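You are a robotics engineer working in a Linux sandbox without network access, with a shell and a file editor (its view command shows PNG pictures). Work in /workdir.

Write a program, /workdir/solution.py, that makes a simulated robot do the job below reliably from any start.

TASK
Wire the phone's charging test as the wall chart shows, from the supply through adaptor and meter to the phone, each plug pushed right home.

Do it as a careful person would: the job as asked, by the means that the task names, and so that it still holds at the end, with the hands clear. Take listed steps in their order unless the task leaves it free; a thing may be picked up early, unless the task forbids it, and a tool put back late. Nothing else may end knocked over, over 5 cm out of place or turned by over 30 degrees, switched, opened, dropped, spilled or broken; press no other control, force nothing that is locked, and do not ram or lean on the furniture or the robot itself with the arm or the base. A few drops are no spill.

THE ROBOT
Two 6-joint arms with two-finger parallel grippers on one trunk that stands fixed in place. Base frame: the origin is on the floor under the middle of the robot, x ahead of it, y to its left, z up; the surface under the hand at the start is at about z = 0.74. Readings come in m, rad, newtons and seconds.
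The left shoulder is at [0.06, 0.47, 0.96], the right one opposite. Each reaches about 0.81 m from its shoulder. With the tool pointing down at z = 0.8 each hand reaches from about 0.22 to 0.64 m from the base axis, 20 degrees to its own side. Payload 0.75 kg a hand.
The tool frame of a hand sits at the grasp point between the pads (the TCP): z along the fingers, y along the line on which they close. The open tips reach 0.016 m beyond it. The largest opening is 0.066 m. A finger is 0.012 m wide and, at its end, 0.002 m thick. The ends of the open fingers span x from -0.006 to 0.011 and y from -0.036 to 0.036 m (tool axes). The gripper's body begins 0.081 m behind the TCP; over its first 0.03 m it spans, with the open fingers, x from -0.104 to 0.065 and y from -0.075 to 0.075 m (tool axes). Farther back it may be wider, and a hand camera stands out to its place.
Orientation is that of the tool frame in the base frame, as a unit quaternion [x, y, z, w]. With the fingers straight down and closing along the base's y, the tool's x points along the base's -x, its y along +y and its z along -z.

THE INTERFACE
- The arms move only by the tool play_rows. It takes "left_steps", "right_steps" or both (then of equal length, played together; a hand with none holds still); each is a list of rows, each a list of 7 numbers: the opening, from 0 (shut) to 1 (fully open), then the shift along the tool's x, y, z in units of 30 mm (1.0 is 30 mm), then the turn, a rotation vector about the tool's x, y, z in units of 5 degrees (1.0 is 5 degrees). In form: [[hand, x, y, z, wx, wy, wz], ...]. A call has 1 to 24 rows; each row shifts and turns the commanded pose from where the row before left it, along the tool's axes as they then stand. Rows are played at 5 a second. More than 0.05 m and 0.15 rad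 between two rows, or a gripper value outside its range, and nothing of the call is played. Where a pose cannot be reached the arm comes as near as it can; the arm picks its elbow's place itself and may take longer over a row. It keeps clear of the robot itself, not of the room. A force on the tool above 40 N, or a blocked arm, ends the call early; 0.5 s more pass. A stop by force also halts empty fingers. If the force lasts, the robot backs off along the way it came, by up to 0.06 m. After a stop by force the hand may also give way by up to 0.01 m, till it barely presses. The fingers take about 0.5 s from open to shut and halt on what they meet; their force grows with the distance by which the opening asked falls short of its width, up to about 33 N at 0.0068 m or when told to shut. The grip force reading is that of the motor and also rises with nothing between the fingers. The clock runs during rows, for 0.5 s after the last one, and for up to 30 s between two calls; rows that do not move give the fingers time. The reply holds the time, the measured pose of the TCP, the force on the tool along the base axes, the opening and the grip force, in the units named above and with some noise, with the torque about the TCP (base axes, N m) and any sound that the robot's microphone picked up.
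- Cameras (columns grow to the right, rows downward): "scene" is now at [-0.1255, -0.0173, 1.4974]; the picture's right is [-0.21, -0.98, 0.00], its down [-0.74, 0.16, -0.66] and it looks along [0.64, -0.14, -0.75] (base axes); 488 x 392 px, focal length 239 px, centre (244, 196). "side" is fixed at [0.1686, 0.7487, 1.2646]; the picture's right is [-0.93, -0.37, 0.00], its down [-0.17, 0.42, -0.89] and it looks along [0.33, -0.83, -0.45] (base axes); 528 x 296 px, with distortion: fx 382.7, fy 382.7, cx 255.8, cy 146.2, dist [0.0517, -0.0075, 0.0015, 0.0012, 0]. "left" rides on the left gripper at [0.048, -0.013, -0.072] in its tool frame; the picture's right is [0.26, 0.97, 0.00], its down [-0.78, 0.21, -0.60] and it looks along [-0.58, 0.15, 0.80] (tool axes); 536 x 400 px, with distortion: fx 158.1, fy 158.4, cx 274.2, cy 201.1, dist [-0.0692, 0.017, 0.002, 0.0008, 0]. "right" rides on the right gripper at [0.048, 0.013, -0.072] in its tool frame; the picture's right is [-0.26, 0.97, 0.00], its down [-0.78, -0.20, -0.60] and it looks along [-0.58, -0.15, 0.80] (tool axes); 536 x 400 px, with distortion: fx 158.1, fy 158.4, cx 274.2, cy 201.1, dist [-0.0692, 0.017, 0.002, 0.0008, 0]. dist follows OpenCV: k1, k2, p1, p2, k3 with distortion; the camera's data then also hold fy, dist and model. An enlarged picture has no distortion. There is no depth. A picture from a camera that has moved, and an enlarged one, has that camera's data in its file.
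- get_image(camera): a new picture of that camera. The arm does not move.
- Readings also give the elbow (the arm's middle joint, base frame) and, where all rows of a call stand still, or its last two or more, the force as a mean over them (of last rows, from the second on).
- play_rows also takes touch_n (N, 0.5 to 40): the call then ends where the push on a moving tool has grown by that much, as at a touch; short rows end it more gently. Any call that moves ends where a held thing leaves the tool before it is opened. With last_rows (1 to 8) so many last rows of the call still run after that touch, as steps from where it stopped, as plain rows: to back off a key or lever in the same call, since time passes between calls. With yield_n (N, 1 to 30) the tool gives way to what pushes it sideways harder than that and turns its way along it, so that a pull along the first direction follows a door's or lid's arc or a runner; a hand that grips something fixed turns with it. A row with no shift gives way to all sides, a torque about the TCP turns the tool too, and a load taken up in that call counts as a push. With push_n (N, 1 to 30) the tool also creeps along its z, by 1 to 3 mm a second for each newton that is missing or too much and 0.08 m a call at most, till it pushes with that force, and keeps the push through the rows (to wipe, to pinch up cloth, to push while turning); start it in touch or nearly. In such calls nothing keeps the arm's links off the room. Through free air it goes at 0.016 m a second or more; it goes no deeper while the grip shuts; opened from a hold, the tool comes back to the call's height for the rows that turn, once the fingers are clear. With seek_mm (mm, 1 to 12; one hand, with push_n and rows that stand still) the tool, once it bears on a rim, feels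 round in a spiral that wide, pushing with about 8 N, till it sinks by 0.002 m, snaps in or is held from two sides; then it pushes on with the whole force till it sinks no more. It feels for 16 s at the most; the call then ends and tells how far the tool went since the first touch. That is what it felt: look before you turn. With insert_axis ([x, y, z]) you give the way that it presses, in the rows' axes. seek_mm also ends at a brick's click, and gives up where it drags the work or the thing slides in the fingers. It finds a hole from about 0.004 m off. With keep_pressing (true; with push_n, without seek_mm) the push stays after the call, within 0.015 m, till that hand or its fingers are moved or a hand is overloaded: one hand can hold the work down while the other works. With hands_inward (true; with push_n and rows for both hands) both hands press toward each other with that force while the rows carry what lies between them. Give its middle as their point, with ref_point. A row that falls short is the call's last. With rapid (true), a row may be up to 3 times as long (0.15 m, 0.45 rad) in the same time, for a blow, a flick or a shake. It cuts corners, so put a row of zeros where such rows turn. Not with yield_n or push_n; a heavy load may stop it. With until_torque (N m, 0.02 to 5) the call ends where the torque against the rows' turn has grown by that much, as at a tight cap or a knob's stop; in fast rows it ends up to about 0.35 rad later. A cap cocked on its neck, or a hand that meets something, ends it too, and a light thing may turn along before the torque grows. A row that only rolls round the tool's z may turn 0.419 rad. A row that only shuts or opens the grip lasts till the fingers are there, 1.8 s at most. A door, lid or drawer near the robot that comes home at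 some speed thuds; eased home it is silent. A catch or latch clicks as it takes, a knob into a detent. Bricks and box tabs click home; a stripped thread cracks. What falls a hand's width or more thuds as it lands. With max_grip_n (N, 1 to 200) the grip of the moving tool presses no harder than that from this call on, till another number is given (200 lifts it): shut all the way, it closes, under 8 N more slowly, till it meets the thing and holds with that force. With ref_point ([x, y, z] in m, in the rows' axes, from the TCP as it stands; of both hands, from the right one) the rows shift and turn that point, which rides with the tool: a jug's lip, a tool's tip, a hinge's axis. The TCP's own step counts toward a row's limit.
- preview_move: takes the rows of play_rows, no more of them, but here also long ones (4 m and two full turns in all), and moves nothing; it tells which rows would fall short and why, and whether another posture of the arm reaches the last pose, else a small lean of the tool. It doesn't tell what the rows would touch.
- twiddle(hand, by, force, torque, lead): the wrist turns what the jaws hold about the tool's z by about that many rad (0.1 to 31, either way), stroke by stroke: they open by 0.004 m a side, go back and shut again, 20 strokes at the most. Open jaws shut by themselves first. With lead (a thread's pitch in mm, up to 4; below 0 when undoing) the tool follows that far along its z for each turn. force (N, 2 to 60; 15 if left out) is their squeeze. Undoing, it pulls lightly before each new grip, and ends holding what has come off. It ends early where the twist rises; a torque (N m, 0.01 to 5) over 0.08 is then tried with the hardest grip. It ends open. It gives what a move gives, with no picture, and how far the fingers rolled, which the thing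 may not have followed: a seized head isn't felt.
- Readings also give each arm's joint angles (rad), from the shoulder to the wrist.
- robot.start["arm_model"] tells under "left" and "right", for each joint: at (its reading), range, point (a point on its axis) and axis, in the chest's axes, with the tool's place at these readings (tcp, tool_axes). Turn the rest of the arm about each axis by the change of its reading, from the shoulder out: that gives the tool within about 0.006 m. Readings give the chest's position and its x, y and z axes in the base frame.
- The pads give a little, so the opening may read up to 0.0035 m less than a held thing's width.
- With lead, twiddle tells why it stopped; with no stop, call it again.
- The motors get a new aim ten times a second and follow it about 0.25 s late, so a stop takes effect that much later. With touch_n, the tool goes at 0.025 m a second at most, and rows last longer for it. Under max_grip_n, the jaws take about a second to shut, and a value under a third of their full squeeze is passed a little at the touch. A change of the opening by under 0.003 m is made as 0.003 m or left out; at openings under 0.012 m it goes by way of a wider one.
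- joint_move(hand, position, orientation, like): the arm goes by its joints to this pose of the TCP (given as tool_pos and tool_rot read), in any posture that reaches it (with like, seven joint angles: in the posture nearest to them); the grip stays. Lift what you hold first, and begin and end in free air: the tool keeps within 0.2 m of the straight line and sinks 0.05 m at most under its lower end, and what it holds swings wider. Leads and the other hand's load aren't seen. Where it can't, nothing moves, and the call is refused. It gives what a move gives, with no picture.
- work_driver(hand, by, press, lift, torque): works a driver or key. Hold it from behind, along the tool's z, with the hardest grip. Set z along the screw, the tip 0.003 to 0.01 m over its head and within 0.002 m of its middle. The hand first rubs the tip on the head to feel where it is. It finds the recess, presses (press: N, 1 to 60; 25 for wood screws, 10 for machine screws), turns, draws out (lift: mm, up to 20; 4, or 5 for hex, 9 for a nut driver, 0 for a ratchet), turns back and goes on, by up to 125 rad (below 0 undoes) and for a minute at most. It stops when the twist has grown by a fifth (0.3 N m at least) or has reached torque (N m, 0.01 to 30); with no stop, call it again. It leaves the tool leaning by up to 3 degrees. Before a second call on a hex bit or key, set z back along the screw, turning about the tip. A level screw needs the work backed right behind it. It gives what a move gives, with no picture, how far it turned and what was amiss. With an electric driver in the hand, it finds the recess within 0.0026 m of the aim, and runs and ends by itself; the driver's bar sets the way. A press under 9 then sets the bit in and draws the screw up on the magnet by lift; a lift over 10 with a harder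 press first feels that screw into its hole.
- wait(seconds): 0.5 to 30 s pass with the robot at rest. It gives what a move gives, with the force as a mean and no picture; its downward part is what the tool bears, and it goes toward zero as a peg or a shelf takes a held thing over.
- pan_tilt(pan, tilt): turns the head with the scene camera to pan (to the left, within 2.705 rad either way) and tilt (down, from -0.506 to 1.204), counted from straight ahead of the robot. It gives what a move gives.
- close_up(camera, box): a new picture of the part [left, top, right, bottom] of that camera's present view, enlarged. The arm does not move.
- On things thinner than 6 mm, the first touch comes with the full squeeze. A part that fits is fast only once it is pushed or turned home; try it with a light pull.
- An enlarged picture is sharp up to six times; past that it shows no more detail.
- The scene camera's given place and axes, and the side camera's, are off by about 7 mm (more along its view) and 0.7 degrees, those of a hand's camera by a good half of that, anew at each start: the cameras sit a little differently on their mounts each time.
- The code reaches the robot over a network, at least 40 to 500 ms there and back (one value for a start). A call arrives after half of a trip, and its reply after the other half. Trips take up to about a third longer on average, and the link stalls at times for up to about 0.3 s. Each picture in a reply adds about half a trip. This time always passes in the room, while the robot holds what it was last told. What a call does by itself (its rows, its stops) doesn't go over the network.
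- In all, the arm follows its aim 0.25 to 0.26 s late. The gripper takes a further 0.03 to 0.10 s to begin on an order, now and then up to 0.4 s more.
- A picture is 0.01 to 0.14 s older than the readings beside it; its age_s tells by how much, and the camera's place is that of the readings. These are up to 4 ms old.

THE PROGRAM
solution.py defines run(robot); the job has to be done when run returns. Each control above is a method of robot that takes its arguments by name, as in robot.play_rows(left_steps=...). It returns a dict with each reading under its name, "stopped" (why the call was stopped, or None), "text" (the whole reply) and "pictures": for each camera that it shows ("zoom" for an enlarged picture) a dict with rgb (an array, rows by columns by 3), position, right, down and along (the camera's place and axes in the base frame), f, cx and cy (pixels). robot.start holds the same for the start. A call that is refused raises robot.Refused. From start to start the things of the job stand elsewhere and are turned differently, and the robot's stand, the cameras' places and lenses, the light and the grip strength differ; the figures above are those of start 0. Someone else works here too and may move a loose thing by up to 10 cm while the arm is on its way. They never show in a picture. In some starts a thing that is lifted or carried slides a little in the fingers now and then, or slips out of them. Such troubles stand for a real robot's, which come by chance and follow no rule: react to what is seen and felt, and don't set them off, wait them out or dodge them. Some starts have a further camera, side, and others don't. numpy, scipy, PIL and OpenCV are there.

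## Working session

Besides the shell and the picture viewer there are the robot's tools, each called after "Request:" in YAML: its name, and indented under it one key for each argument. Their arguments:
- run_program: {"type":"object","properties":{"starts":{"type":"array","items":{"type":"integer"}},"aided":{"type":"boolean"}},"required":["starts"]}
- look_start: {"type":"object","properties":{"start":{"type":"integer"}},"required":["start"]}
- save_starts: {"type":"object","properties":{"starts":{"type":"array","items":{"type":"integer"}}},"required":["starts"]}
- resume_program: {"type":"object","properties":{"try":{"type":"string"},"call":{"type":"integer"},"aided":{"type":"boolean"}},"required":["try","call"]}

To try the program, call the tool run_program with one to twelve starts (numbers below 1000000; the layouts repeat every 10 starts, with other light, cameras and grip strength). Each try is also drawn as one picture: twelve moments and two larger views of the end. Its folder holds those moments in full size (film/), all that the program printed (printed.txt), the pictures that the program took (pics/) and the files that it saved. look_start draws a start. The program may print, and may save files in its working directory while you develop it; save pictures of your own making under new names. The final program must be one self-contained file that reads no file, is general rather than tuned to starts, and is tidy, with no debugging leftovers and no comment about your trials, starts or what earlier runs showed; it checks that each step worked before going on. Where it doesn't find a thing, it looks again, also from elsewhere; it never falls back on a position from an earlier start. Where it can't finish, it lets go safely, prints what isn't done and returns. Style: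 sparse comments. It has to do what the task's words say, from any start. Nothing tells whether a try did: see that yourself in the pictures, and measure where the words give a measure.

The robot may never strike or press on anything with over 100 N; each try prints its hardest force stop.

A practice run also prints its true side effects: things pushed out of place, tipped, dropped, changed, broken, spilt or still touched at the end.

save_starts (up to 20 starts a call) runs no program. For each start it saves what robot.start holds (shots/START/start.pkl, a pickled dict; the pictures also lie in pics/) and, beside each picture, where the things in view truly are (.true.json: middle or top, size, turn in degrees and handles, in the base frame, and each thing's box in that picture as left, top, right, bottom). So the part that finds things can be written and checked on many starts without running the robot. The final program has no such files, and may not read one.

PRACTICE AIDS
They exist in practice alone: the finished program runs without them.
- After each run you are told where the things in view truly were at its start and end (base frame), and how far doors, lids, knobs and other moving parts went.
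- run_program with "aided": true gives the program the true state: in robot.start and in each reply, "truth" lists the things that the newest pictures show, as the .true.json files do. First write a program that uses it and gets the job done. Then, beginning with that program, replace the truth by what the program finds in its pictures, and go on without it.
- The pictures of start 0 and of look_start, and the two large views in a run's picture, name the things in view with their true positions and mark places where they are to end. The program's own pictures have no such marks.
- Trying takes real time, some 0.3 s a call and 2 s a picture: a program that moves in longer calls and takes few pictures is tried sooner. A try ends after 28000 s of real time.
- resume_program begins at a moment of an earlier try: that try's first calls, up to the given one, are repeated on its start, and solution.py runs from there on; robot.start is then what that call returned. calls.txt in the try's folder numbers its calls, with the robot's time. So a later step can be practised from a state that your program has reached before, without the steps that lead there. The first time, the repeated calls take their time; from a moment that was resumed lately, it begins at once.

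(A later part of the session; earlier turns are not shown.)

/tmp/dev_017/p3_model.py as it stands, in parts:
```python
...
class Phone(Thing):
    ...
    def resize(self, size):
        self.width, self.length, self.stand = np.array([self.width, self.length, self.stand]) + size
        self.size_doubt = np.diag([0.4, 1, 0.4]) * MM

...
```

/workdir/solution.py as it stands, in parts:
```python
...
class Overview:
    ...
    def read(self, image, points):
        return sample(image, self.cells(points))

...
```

View /tmp/m.png

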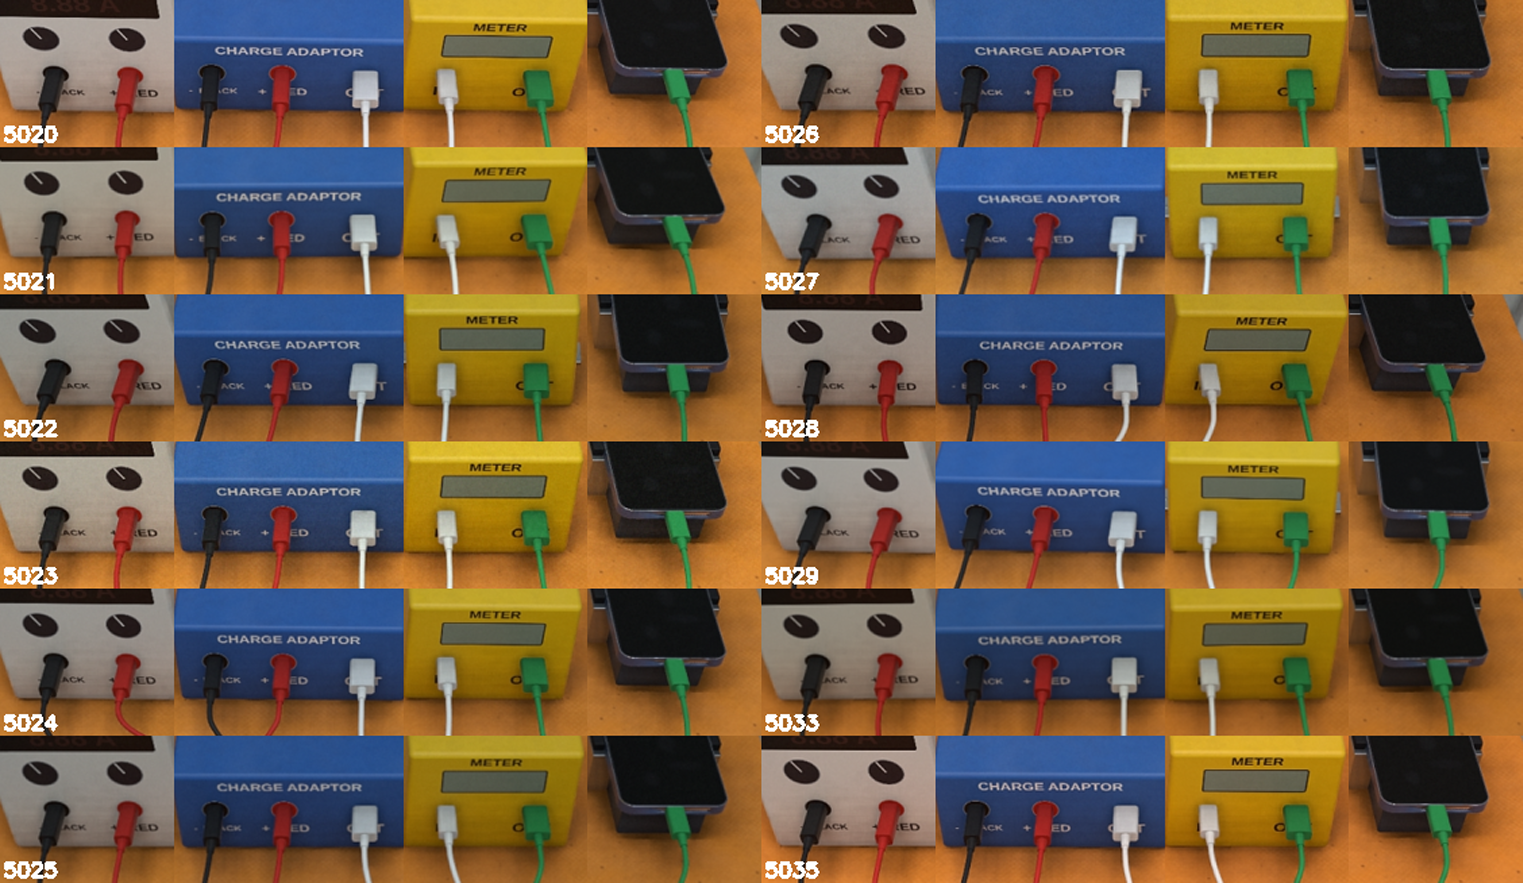

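Request:
run_program:
  starts: [731840,264511,908172,455093,617284,382645,149756,823467,570918,296309,684721,917354]

```text
start 731840: the program ran to its end; ended at 642 s after 403 calls; force stops 0; side effects: none; picture: runs/052_start731840/film.png
truly, at the start (base frame, m): black lead middle [0.261, 0.118, 0.744]; black test plug middle [0.349, 0.213, 0.745], turned -56.0 degrees; black test plug middle [0.375, 0.131, 0.745], turned -60.0 degrees; red lead middle [0.298, 0.026, 0.744]; red test plug middle [0.423, 0.025, 0.745], turned -107.0 degrees; red test plug middle [0.391, -0.05, 0.745], turned -112.0 degrees; white lead middle [0.33, -0.081, 0.742]; white wide plug middle [0.448, -0.078, 0.744], turned -108.0 degrees; white narrow plug middle [0.423, -0.153, 0.744], turned -108.0 degrees; green lead middle [0.263, -0.268, 0.742]; green wide plug middle [0.367, -0.212, 0.744], turned -82.0 degrees; green narrow plug middle [0.378, -0.292, 0.744], turned -82.0 degrees
truly, at the end (base frame, m): black lead middle [0.361, 0.161, 0.762]; black test plug middle [0.469, 0.242, 0.782], turned -90.0 degrees; black test plug middle [0.469, 0.079, 0.782], turned -90.0 degrees; red lead middle [0.364, 0.124, 0.762]; red test plug middle [0.469, 0.192, 0.782], turned 90.0 degrees; red test plug middle [0.469, 0.032, 0.782], turned -90.0 degrees; white lead middle [0.36, -0.077, 0.761]; white wide plug middle [0.468, -0.023, 0.782], turned -90.0 degrees; white narrow plug middle [0.467, -0.138, 0.782], turned -90.0 degrees; green lead middle [0.361, -0.262, 0.761]; green wide plug middle [0.468, -0.197, 0.782], turned -90.0 degrees; green narrow plug middle [0.467, -0.333, 0.782], turned -90.0 degrees
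red test plug into adaptor +: the white cord is in the way
All eight plugs are home.

start 264511: the program ran to its end; ended at 560 s after 344 calls; force stops 0; side effects: none; picture: runs/052_start264511/film.png
truly, at the start (base frame, m): black lead middle [0.272, 0.124, 0.743]; black test plug middle [0.392, 0.149, 0.745], turned -98.0 degrees; black test plug middle [0.381, 0.069, 0.745], turned -98.0 degrees; red lead middle [0.361, -0.029, 0.743]; red test plug middle [0.464, 0.037, 0.745], turned -76.0 degrees; red test plug middle [0.483, -0.041, 0.745], turned -76.0 degrees; white lead middle [0.325, -0.245, 0.742]; white wide plug middle [0.424, -0.179, 0.744], turned -76.0 degrees; white narrow plug middle [0.443, -0.257, 0.744], turned -76.0 degrees; green lead middle [0.323, -0.383, 0.742]; green wide plug middle [0.431, -0.334, 0.744], turned -85.0 degrees; green narrow plug middle [0.436, -0.414, 0.744], turned -85.0 degrees
truly, at the end (base frame, m): black lead middle [0.42, 0.127, 0.782]; black test plug middle [0.519, 0.193, 0.782], turned -90.0 degrees; black test plug middle [0.519, 0.03, 0.782], turned -90.0 degrees; red lead middle [0.411, 0.064, 0.762]; red test plug middle [0.519, 0.143, 0.782], turned -90.0 degrees; red test plug middle [0.519, -0.017, 0.782], turned -90.0 degrees; white lead middle [0.41, -0.126, 0.761]; white wide plug middle [0.518, -0.072, 0.782], turned -90.0 degrees; white narrow plug middle [0.517, -0.187, 0.782], turned -90.0 degrees; green lead middle [0.411, -0.312, 0.761]; green wide plug middle [0.518, -0.247, 0.782], turned -90.0 degrees; green narrow plug middle [0.517, -0.382, 0.782], turned -90.0 degrees
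All eight plugs are home.

start 908172: the program ran to its end; ended at 727 s after 376 calls; force stops 0; side effects: none; picture: runs/052_start908172/film.png
truly, at the start (base frame, m): black lead middle [0.317, 0.26, 0.743]; black test plug middle [0.417, 0.329, 0.745], turned -74.0 degrees; black test plug middle [0.437, 0.252, 0.745], turned -77.0 degrees; red lead middle [0.319, 0.166, 0.744]; red test plug middle [0.441, 0.178, 0.745], turned -102.0 degrees; red test plug middle [0.42, 0.1, 0.745], turned -108.0 degrees; white lead middle [0.371, 0.062, 0.742]; white wide plug middle [0.489, 0.074, 0.744], turned -103.0 degrees; white narrow plug middle [0.468, -0.003, 0.744], turned -104.0 degrees; green lead middle [0.38, -0.149, 0.742]; green wide plug middle [0.486, -0.098, 0.744], turned -84.0 degrees; green narrow plug middle [0.494, -0.177, 0.744], turned -84.0 degrees; purple lens cloth middle [0.543, 0.59, 0.754], its own corners [[0.569, 0.624, 0.741], [0.53, 0.704, 0.741], [0.405, 0.6, 0.757], [0.523, 0.539, 0.741]], 44% lying open; pink polishing cloth middle [0.34, 0.656, 0.758], its own corners [[0.343, 0.575, 0.741], [0.279, 0.669, 0.741], [0.308, 0.767, 0.752], [0.385, 0.603, 0.741]], 38% lying open
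truly, at the end (base frame, m): black lead middle [0.411, 0.313, 0.761]; black test plug middle [0.519, 0.392, 0.782], turned -90.0 degrees; black test plug middle [0.519, 0.23, 0.782], turned -90.0 degrees; red lead middle [0.411, 0.264, 0.762]; red test plug middle [0.519, 0.342, 0.782], turned -90.0 degrees; red test plug middle [0.519, 0.182, 0.782], turned -90.0 degrees; white lead middle [0.41, 0.073, 0.762]; white wide plug middle [0.518, 0.128, 0.782], turned -90.0 degrees; white narrow plug middle [0.517, 0.013, 0.782], turned -90.0 degrees; green lead middle [0.411, -0.113, 0.761]; green wide plug middle [0.517, -0.048, 0.782], turned -90.0 degrees; green narrow plug middle [0.517, -0.183, 0.782], turned -90.0 degrees
red test plug into adaptor +: the white cord is in the way
All eight plugs are home.

start 455093: the program ran to its end; ended at 772 s after 433 calls; force stops 0; side effects: none; picture: runs/052_start455093/film.png
truly, at the start (base frame, m): black lead middle [0.251, 0.127, 0.743]; black test plug middle [0.329, 0.22, 0.745], turned -59.0 degrees; black test plug middle [0.37, 0.151, 0.745], turned -59.0 degrees; red lead middle [0.341, 0.048, 0.744]; red test plug middle [0.443, 0.116, 0.745], turned -75.0 degrees; red test plug middle [0.463, 0.039, 0.745], turned -75.0 degrees; white lead middle [0.27, -0.028, 0.743]; white wide plug middle [0.388, -0.023, 0.745], turned -107.0 degrees; white narrow plug middle [0.364, -0.099, 0.744], turned -108.0 degrees; green lead middle [0.365, -0.315, 0.742]; green wide plug middle [0.473, -0.266, 0.744], turned -86.0 degrees; green narrow plug middle [0.478, -0.346, 0.744], turned -86.0 degrees
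truly, at the end (base frame, m): black lead middle [0.411, 0.213, 0.761]; black test plug middle [0.519, 0.292, 0.782], turned -90.0 degrees; black test plug middle [0.519, 0.13, 0.782], turned -90.0 degrees; red lead middle [0.411, 0.163, 0.761]; red test plug middle [0.519, 0.242, 0.782], turned -90.0 degrees; red test plug middle [0.519, 0.083, 0.782], turned -90.0 degrees; white lead middle [0.41, -0.031, 0.762]; white wide plug middle [0.518, 0.028, 0.782], turned -90.0 degrees; white narrow plug middle [0.517, -0.087, 0.782], turned -90.0 degrees; green lead middle [0.411, -0.213, 0.761]; green wide plug middle [0.518, -0.148, 0.782], turned -90.0 degrees; green narrow plug middle [0.517, -0.282, 0.782], turned -90.0 degrees
white wide plug into adaptor OUT: the black cord is in the way
white wide plug into adaptor OUT: the red cord is in the way
All eight plugs are home.

start 617284: the program ran to its end; ended at 782 s after 393 calls; force stops 0; side effects: none; picture: runs/052_start617284/film.png
truly, at the start (base frame, m): black lead middle [0.281, 0.27, 0.743]; black test plug middle [0.402, 0.275, 0.745], turned -106.0 degrees; black test plug middle [0.38, 0.199, 0.746], turned -106.0 degrees; red lead middle [0.383, 0.18, 0.743]; red test plug middle [0.494, 0.244, 0.745], turned -110.0 degrees; red test plug middle [0.466, 0.168, 0.745], turned -110.0 degrees; white lead middle [0.327, -0.006, 0.742]; white wide plug middle [0.44, -0.042, 0.744], turned -127.0 degrees; white narrow plug middle [0.391, -0.105, 0.744], turned -127.0 degrees; green lead middle [0.326, -0.286, 0.742]; green wide plug middle [0.441, -0.256, 0.744], turned -95.0 degrees; green narrow plug middle [0.433, -0.336, 0.744], turned -95.0 degrees
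truly, at the end (base frame, m): black lead middle [0.424, 0.178, 0.764]; black test plug middle [0.519, 0.292, 0.782], turned -90.0 degrees; black test plug middle [0.519, 0.129, 0.782], turned -90.0 degrees; red lead middle [0.423, 0.142, 0.76]; red test plug middle [0.519, 0.242, 0.782], turned -90.0 degrees; red test plug middle [0.519, 0.082, 0.782], turned -90.0 degrees; white lead middle [0.41, -0.028, 0.761]; white wide plug middle [0.518, 0.027, 0.782], turned -90.0 degrees; white narrow plug middle [0.517, -0.088, 0.782], turned -90.0 degrees; green lead middle [0.411, -0.212, 0.761]; green wide plug middle [0.518, -0.148, 0.782], turned -90.0 degrees; green narrow plug middle [0.517, -0.282, 0.782], turned -90.0 degrees
black test plug into adaptor -: the red cord is in the way
All eight plugs are home.

start 382645: the program ran to its end; ended at 652 s after 338 calls; force stops 0; side effects: none; picture: runs/052_start382645/film.png
truly, at the start (base frame, m): black lead middle [0.254, 0.143, 0.743]; black test plug middle [0.375, 0.16, 0.745], turned -101.0 degrees; black test plug middle [0.359, 0.081, 0.745], turned -101.0 degrees; red lead middle [0.343, 0.041, 0.744]; red test plug middle [0.459, 0.067, 0.745], turned -94.0 degrees; red test plug middle [0.453, -0.013, 0.745], turned -94.0 degrees; white lead middle [0.338, -0.167, 0.743]; white wide plug middle [0.414, -0.075, 0.744], turned -60.0 degrees; white narrow plug middle [0.451, -0.145, 0.744], turned -60.0 degrees; green lead middle [0.386, -0.232, 0.743]; green wide plug middle [0.505, -0.232, 0.744], turned -110.0 degrees; green narrow plug middle [0.477, -0.307, 0.744], turned -110.0 degrees
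truly, at the end (base frame, m): black lead middle [0.411, 0.213, 0.761]; black test plug middle [0.519, 0.293, 0.782], turned -90.0 degrees; black test plug middle [0.519, 0.13, 0.782], turned -90.0 degrees; red lead middle [0.411, 0.166, 0.762]; red test plug middle [0.519, 0.242, 0.782], turned -90.0 degrees; red test plug middle [0.519, 0.082, 0.782], turned -90.0 degrees; white lead middle [0.414, -0.052, 0.761]; white wide plug middle [0.518, 0.027, 0.782], turned -90.0 degrees; white narrow plug middle [0.517, -0.088, 0.782], turned -90.0 degrees; green lead middle [0.42, -0.184, 0.763]; green wide plug middle [0.518, -0.147, 0.782], turned -90.0 degrees; green narrow plug middle [0.517, -0.282, 0.782], turned -90.0 degrees
All eight plugs are home.

start 149756: the program ran to its end; ended at 653 s after 350 calls; force stops 0; side effects: none; picture: runs/052_start149756/film.png
truly, at the start (base frame, m): black lead middle [0.281, 0.224, 0.743]; black test plug middle [0.354, 0.321, 0.745], turned -56.0 degrees; black test plug middle [0.399, 0.254, 0.745], turned -56.0 degrees; red lead middle [0.292, 0.092, 0.743]; red test plug middle [0.363, 0.191, 0.745], turned -54.0 degrees; red test plug middle [0.41, 0.126, 0.745], turned -58.0 degrees; white lead middle [0.296, -0.016, 0.742]; white wide plug middle [0.377, 0.062, 0.744], turned -63.0 degrees; white narrow plug middle [0.415, 0.005, 0.744], turned -67.0 degrees; green lead middle [0.255, -0.158, 0.742]; green wide plug middle [0.371, -0.182, 0.744], turned -122.0 degrees; green narrow plug middle [0.329, -0.25, 0.744], turned -122.0 degrees
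truly, at the end (base frame, m): black lead middle [0.361, 0.263, 0.761]; black test plug middle [0.469, 0.342, 0.782], turned -90.0 degrees; black test plug middle [0.469, 0.18, 0.782], turned -90.0 degrees; red lead middle [0.36, 0.214, 0.762]; red test plug middle [0.469, 0.292, 0.782], turned -90.0 degrees; red test plug middle [0.469, 0.133, 0.782], turned -90.0 degrees; white lead middle [0.36, 0.023, 0.761]; white wide plug middle [0.468, 0.078, 0.782], turned -90.0 degrees; white narrow plug middle [0.467, -0.038, 0.782], turned -90.0 degrees; green lead middle [0.361, -0.162, 0.761]; green wide plug middle [0.467, -0.098, 0.782], turned -90.0 degrees; green narrow plug middle [0.467, -0.232, 0.782], turned -90.0 degrees
All eight plugs are home.

start 823467: the program ran to its end; ended at 649 s after 374 calls; force stops 0; side effects: none; picture: runs/052_start823467/film.png
truly, at the start (base frame, m): black lead middle [0.257, 0.297, 0.743]; black test plug middle [0.358, 0.365, 0.745], turned -75.0 degrees; black test plug middle [0.378, 0.288, 0.745], turned -75.0 degrees; red lead middle [0.361, 0.116, 0.743]; red test plug middle [0.467, 0.176, 0.745], turned -79.0 degrees; red test plug middle [0.482, 0.098, 0.745], turned -79.0 degrees; white lead middle [0.281, 0.061, 0.743]; white wide plug middle [0.392, 0.103, 0.745], turned -89.0 degrees; white narrow plug middle [0.393, 0.023, 0.744], turned -89.0 degrees; green lead middle [0.353, -0.055, 0.742]; green wide plug middle [0.472, -0.061, 0.744], turned -113.0 degrees; green narrow plug middle [0.44, -0.134, 0.744], turned -113.0 degrees; pink polishing cloth middle [0.34, 0.656, 0.758], its own corners [[0.343, 0.575, 0.741], [0.279, 0.669, 0.741], [0.308, 0.767, 0.752], [0.385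, 0.603, 0.741]], 38% lying open; purple lens cloth middle [0.543, 0.59, 0.754], its own corners [[0.569, 0.624, 0.741], [0.53, 0.704, 0.741], [0.405, 0.6, 0.757], [0.523, 0.539, 0.741]], 44% lying open
truly, at the end (base frame, m): black lead middle [0.411, 0.312, 0.761]; black test plug middle [0.519, 0.392, 0.782], turned -90.0 degrees; black test plug middle [0.519, 0.229, 0.782], turned -90.0 degrees; red lead middle [0.411, 0.263, 0.762]; red test plug middle [0.519, 0.343, 0.782], turned -90.0 degrees; red test plug middle [0.519, 0.183, 0.782], turned -90.0 degrees; white lead middle [0.41, 0.073, 0.761]; white wide plug middle [0.518, 0.128, 0.782], turned -90.0 degrees; white narrow plug middle [0.517, 0.013, 0.782], turned -90.0 degrees; green lead middle [0.411, -0.113, 0.761]; green wide plug middle [0.518, -0.048, 0.782], turned -90.0 degrees; green narrow plug middle [0.517, -0.183, 0.782], turned -90.0 degrees
All eight plugs are home.

start 570918: the program ran to its end; ended at 619 s after 359 calls; force stops 0; side effects: none; picture: runs/052_start570918/film.png
truly, at the start (base frame, m): black lead middle [0.255, 0.072, 0.743]; black test plug middle [0.37, 0.113, 0.745], turned -89.0 degrees; black test plug middle [0.371, 0.033, 0.745], turned -89.0 degrees; red lead middle [0.3, -0.11, 0.743]; red test plug middle [0.389, -0.027, 0.745], turned -64.0 degrees; red test plug middle [0.423, -0.102, 0.746], turned -75.0 degrees; white lead middle [0.29, -0.137, 0.743]; white wide plug middle [0.407, -0.165, 0.744], turned -124.0 degrees; white narrow plug middle [0.36, -0.23, 0.744], turned -123.0 degrees; green lead middle [0.389, -0.458, 0.742]; green wide plug middle [0.474, -0.375, 0.744], turned -65.0 degrees; green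 narrow plug middle [0.507, -0.448, 0.744], turned -65.0 degrees
truly, at the end (base frame, m): black lead middle [0.411, 0.113, 0.761]; black test plug middle [0.519, 0.192, 0.782], turned -90.0 degrees; black test plug middle [0.519, 0.03, 0.782], turned -90.0 degrees; red lead middle [0.413, 0.051, 0.761]; red test plug middle [0.519, 0.142, 0.782], turned -90.0 degrees; red test plug middle [0.519, -0.017, 0.782], turned -90.0 degrees; white lead middle [0.424, -0.091, 0.763]; white wide plug middle [0.517, -0.072, 0.782], turned -90.0 degrees; white narrow plug middle [0.517, -0.188, 0.782], turned -90.0 degrees; green lead middle [0.411, -0.314, 0.761]; green wide plug middle [0.518, -0.248, 0.782], turned -90.0 degrees; green narrow plug middle [0.517, -0.382, 0.782], turned -90.0 degrees
All eight plugs are home.

start 296309: the program ran to its end; ended at 792 s after 436 calls; force stops 0; side effects: none; picture: runs/052_start296309/film.png
truly, at the start (base frame, m): black lead middle [0.293, 0.303, 0.743]; black test plug middle [0.387, 0.381, 0.745], turned -70.0 degrees; black test plug middle [0.415, 0.305, 0.745], turned -70.0 degrees; red lead middle [0.335, 0.111, 0.743]; red test plug middle [0.43, 0.188, 0.745], turned -70.0 degrees; red test plug middle [0.457, 0.112, 0.745], turned -70.0 degrees; white lead middle [0.265, -0.002, 0.742]; white wide plug middle [0.375, 0.041, 0.744], turned -89.0 degrees; white narrow plug middle [0.376, -0.039, 0.744], turned -89.0 degrees; green lead middle [0.341, -0.038, 0.743]; green wide plug middle [0.46, -0.034, 0.744], turned -107.0 degrees; green narrow plug middle [0.435, -0.11, 0.744], turned -107.0 degrees; pink polishing cloth middle [0.34, 0.656, 0.758], its own corners [[0.343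, 0.575, 0.741], [0.279, 0.669, 0.741], [0.308, 0.767, 0.752], [0.385, 0.603, 0.741]], 38% lying open; purple lens cloth middle [0.543, 0.59, 0.754], its own corners [[0.569, 0.624, 0.741], [0.53, 0.704, 0.741], [0.405, 0.6, 0.757], [0.523, 0.539, 0.741]], 44% lying open
truly, at the end (base frame, m): black lead middle [0.411, 0.313, 0.761]; black test plug middle [0.519, 0.393, 0.782], turned -90.0 degrees; black test plug middle [0.519, 0.229, 0.782], turned -90.0 degrees; red lead middle [0.41, 0.264, 0.762]; red test plug middle [0.519, 0.342, 0.782], turned -90.0 degrees; red test plug middle [0.519, 0.183, 0.782], turned -91.0 degrees; white lead middle [0.414, 0.048, 0.762]; white wide plug middle [0.517, 0.128, 0.782], turned -90.0 degrees; white narrow plug middle [0.517, 0.012, 0.782], turned -90.0 degrees; green lead middle [0.419, -0.084, 0.765]; green wide plug middle [0.518, -0.048, 0.782], turned -90.0 degrees; green narrow plug middle [0.517, -0.183, 0.782], turned -90.0 degrees
white narrow plug into meter IN: out of the left hand's reach
white narrow plug into meter IN: the green cord is in the way
All eight plugs are home.

start 684721: the program ran to its end; ended at 753 s after 399 calls; force stops 0; side effects: none; picture: runs/052_start684721/film.png
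truly, at the start (base frame, m): black lead middle [0.272, 0.124, 0.743]; black test plug middle [0.392, 0.149, 0.745], turned -98.0 degrees; black test plug middle [0.381, 0.069, 0.745], turned -98.0 degrees; red lead middle [0.361, -0.029, 0.743]; red test plug middle [0.464, 0.037, 0.745], turned -76.0 degrees; red test plug middle [0.483, -0.041, 0.745], turned -76.0 degrees; white lead middle [0.325, -0.245, 0.742]; white wide plug middle [0.424, -0.179, 0.744], turned -76.0 degrees; white narrow plug middle [0.443, -0.257, 0.744], turned -76.0 degrees; green lead middle [0.323, -0.383, 0.742]; green wide plug middle [0.431, -0.334, 0.744], turned -85.0 degrees; green narrow plug middle [0.436, -0.414, 0.744], turned -85.0 degrees; purple lens cloth middle [0.543, 0.39, 0.754], its own corners [[0.569, 0.424, 0.741], [0.53, 0.504, 0.741], [0.405, 0.4, 0.757], [0.522, 0.339, 0.741]], 44% lying open
truly, at the end (base frame, m): black lead middle [0.411, 0.114, 0.761]; black test plug middle [0.519, 0.193, 0.782], turned -90.0 degrees; black test plug middle [0.519, 0.03, 0.782], turned -90.0 degrees; red lead middle [0.41, 0.064, 0.762]; red test plug middle [0.519, 0.143, 0.782], turned -90.0 degrees; red test plug middle [0.519, -0.017, 0.782], turned -90.0 degrees; white lead middle [0.41, -0.123, 0.763]; white wide plug middle [0.517, -0.072, 0.782], turned -90.0 degrees; white narrow plug middle [0.517, -0.187, 0.782], turned -90.0 degrees; green lead middle [0.411, -0.312, 0.761]; green wide plug middle [0.518, -0.247, 0.782], turned -90.0 degrees; green narrow plug middle [0.517, -0.382, 0.782], turned -90.0 degrees
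red test plug into supply +: the black cord is in the way
white narrow plug into meter IN: the plug has shifted too far in the fingers
All eight plugs are home.

start 917354: the program ran to its end; ended at 991 s after 467 calls; force stops 0; side effects: none; picture: runs/052_start917354/film.png
truly, at the start (base frame, m): black lead middle [0.281, 0.27, 0.743]; black test plug middle [0.402, 0.275, 0.745], turned -106.0 degrees; black test plug middle [0.38, 0.199, 0.746], turned -106.0 degrees; red lead middle [0.383, 0.18, 0.743]; red test plug middle [0.494, 0.244, 0.745], turned -110.0 degrees; red test plug middle [0.466, 0.168, 0.745], turned -110.0 degrees; white lead middle [0.327, -0.006, 0.742]; white wide plug middle [0.44, -0.042, 0.744], turned -127.0 degrees; white narrow plug middle [0.391, -0.105, 0.744], turned -127.0 degrees; green lead middle [0.326, -0.286, 0.742]; green wide plug middle [0.441, -0.256, 0.744], turned -95.0 degrees; green narrow plug middle [0.433, -0.336, 0.744], turned -95.0 degrees
truly, at the end (base frame, m): black lead middle [0.424, 0.179, 0.764]; black test plug middle [0.519, 0.292, 0.782], turned -90.0 degrees; black test plug middle [0.519, 0.129, 0.782], turned -90.0 degrees; red lead middle [0.424, 0.141, 0.76]; red test plug middle [0.519, 0.243, 0.782], turned -90.0 degrees; red test plug middle [0.519, 0.083, 0.782], turned -90.0 degrees; white lead middle [0.41, -0.028, 0.761]; white wide plug middle [0.517, 0.028, 0.782], turned -90.0 degrees; white narrow plug middle [0.517, -0.088, 0.782], turned -90.0 degrees; green lead middle [0.411, -0.209, 0.763]; green wide plug middle [0.517, -0.148, 0.782], turned -90.0 degrees; green narrow plug middle [0.517, -0.283, 0.782], turned -90.0 degrees
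black test plug into adaptor -: the red cord is in the way
black test plug into adaptor -: the red cord is in the way
black test plug into adaptor -: the fingers have not closed on the cord
green narrow plug into phone IN: the plug has shifted too far in the fingers
All eight plugs are home.
```

```bash
cd /workdir; cmp solution.py /tmp/final_051.py && cmp solution.py runs/052_start917354/solution.py && echo same; cat runs/05[12]_*/printed.txt | grep -E "stopped|shifted|reach|not closed|Not done|home" | sed 's/; the commanded.*//' | sort | uniq -c | cut -c1-170; python3 - <<'E'
import glob,cv2,numpy as np
rows=[]
for r in sorted(glob.glob('runs/052_*')):
    fs=sorted(glob.glob(r+'/pics/*_zoom.png'),key=lambda f:int(f.split('/')[-1].split('_')[0]))[-8:]
    t=[cv2.resize(cv2.imread(fs[k])[130:290,x0:x0+w],(int(w*0.68),109),interpolation=cv2.INTER_AREA) for k,x0,w in ((0,190,190),(3,130,250),(5,200,200),(7,150,190))]
    row=np.hstack(t); cv2.putText(row,r[-6:],(2,104),0,0.5,(255,255,255),2); rows.append(row)
cv2.imwrite('/tmp/m.png',cv2.resize(np.hstack([np.vstack(rows[:6]),np.vstack(rows[6:])]),None,fx=1.35,fy=1.35,interpolation=cv2.INTER_CUBIC))
E
```

```text
same
     24 All eight plugs are home.
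      2 black test plug into adaptor -: the fingers have not closed on the cord
      1 green narrow plug into phone IN: the plug has shifted too far in the fingers
      1 white narrow plug into meter IN: out of the left hand's reach
      1 white narrow plug into meter IN: the plug has shifted too far in the fingers
      1 white narrow plug into meter IN: the right arm is stopped: stopped in row 6 (right hand): the held thing left the tool
```

View /tmp/m.png

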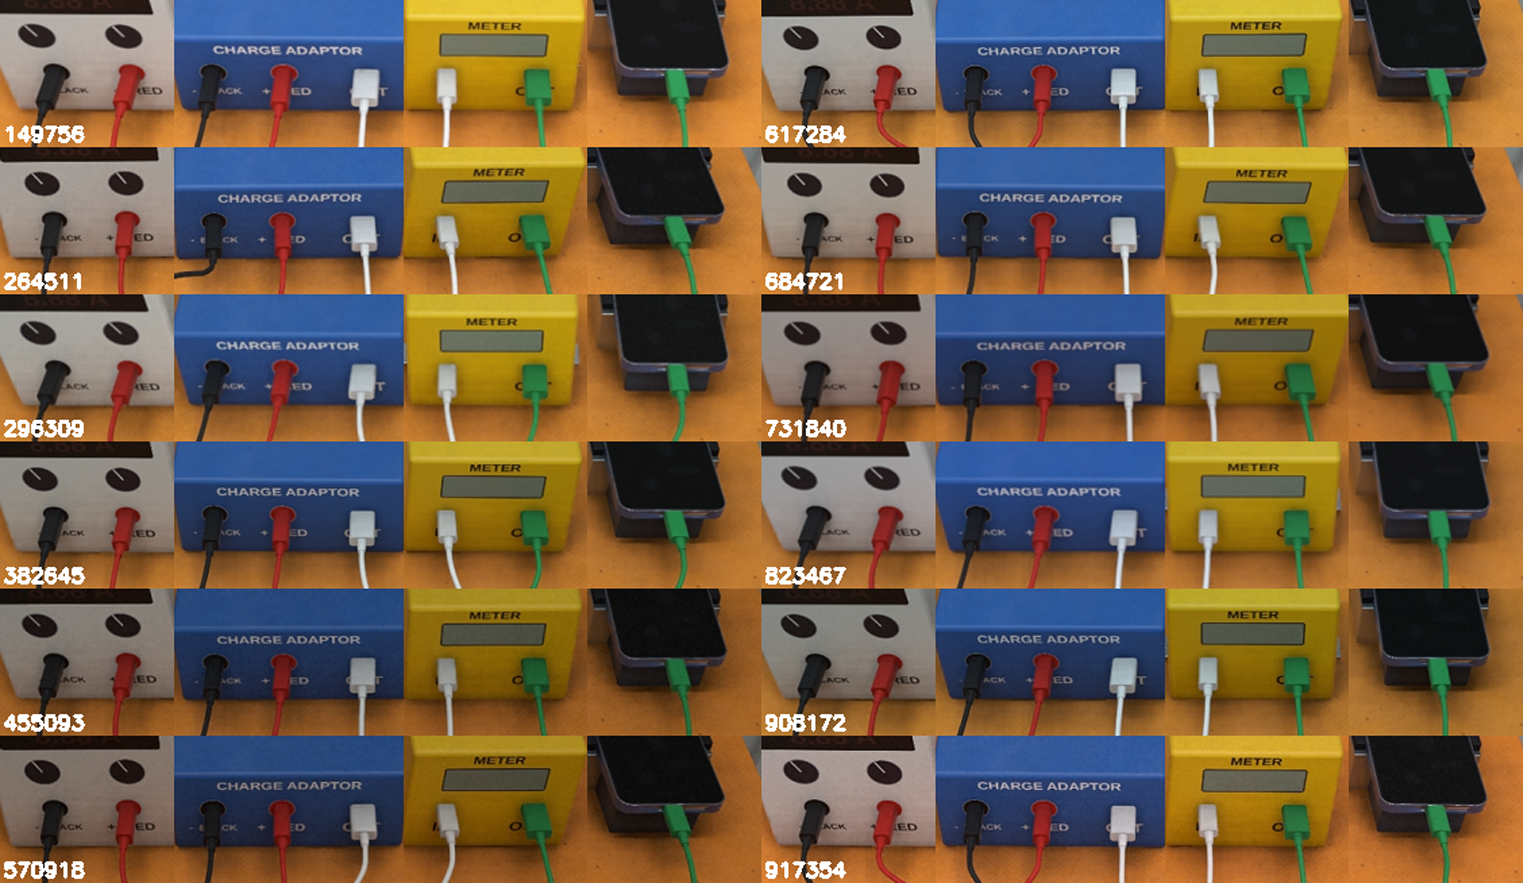

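```bash
cd /workdir && cmp solution.py /tmp/final_051.py && echo identical && python3 -c "import ast;ast.parse(open('solution.py').read());print('parses')" && wc -l solution.py && grep -nE "open\(|truth|pickle|imwrite|\.save\(" solution.py; sed -n 1,60p solution.py
```

```text
identical
parses
1811 solution.py
1050:    """Poses here are as the joints read them, which is up to some centimetres and degrees off the truth.
"""Wires the charging test: supply -> adaptor -> meter -> phone."""
import copy
import re
from collections import namedtuple
from functools import partial
from itertools import product

import cv2
import numpy as np
from scipy.linalg import block_diag
from scipy.spatial import ConvexHull
from scipy.spatial.transform import Rotation

MM = 0.001
DEG = np.pi / 180
X, Y, Z = np.eye(3)


# ---------------------------------------------------------------- poses

def rot(vector):
    return Rotation.from_rotvec(vector).as_matrix()


def rotvec(matrix):
    return Rotation.from_matrix(matrix[:3, :3]).as_rotvec()


def pose(place=(0, 0, 0), axes=np.eye(3)):
    T = np.eye(4)
    T[:3, :3], T[:3, 3] = axes, place
    return T


def inv(T):
    return pose(-T[:3, :3].T @ T[:3, 3], T[:3, :3].T)


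def carry(T, points):
    return np.asarray(points) @ T[:3, :3].T + T[:3, 3]


def nudge(step):
    return pose(step[:3], rot(step[3:]))


def rolled(angle):
    return pose(axes=rot(angle * X))


def step_of(T):
    return np.r_[T[:3, 3], rotvec(T)]


def unit(v):
    return v / np.maximum(np.linalg.norm(v, axis=-1, keepdims=True), 1e-12)


def plane(xs, ys, z):
    return np.stack(np.meshgrid(xs, ys, [z], indexing="ij"), -1)[:, :, 0]
```

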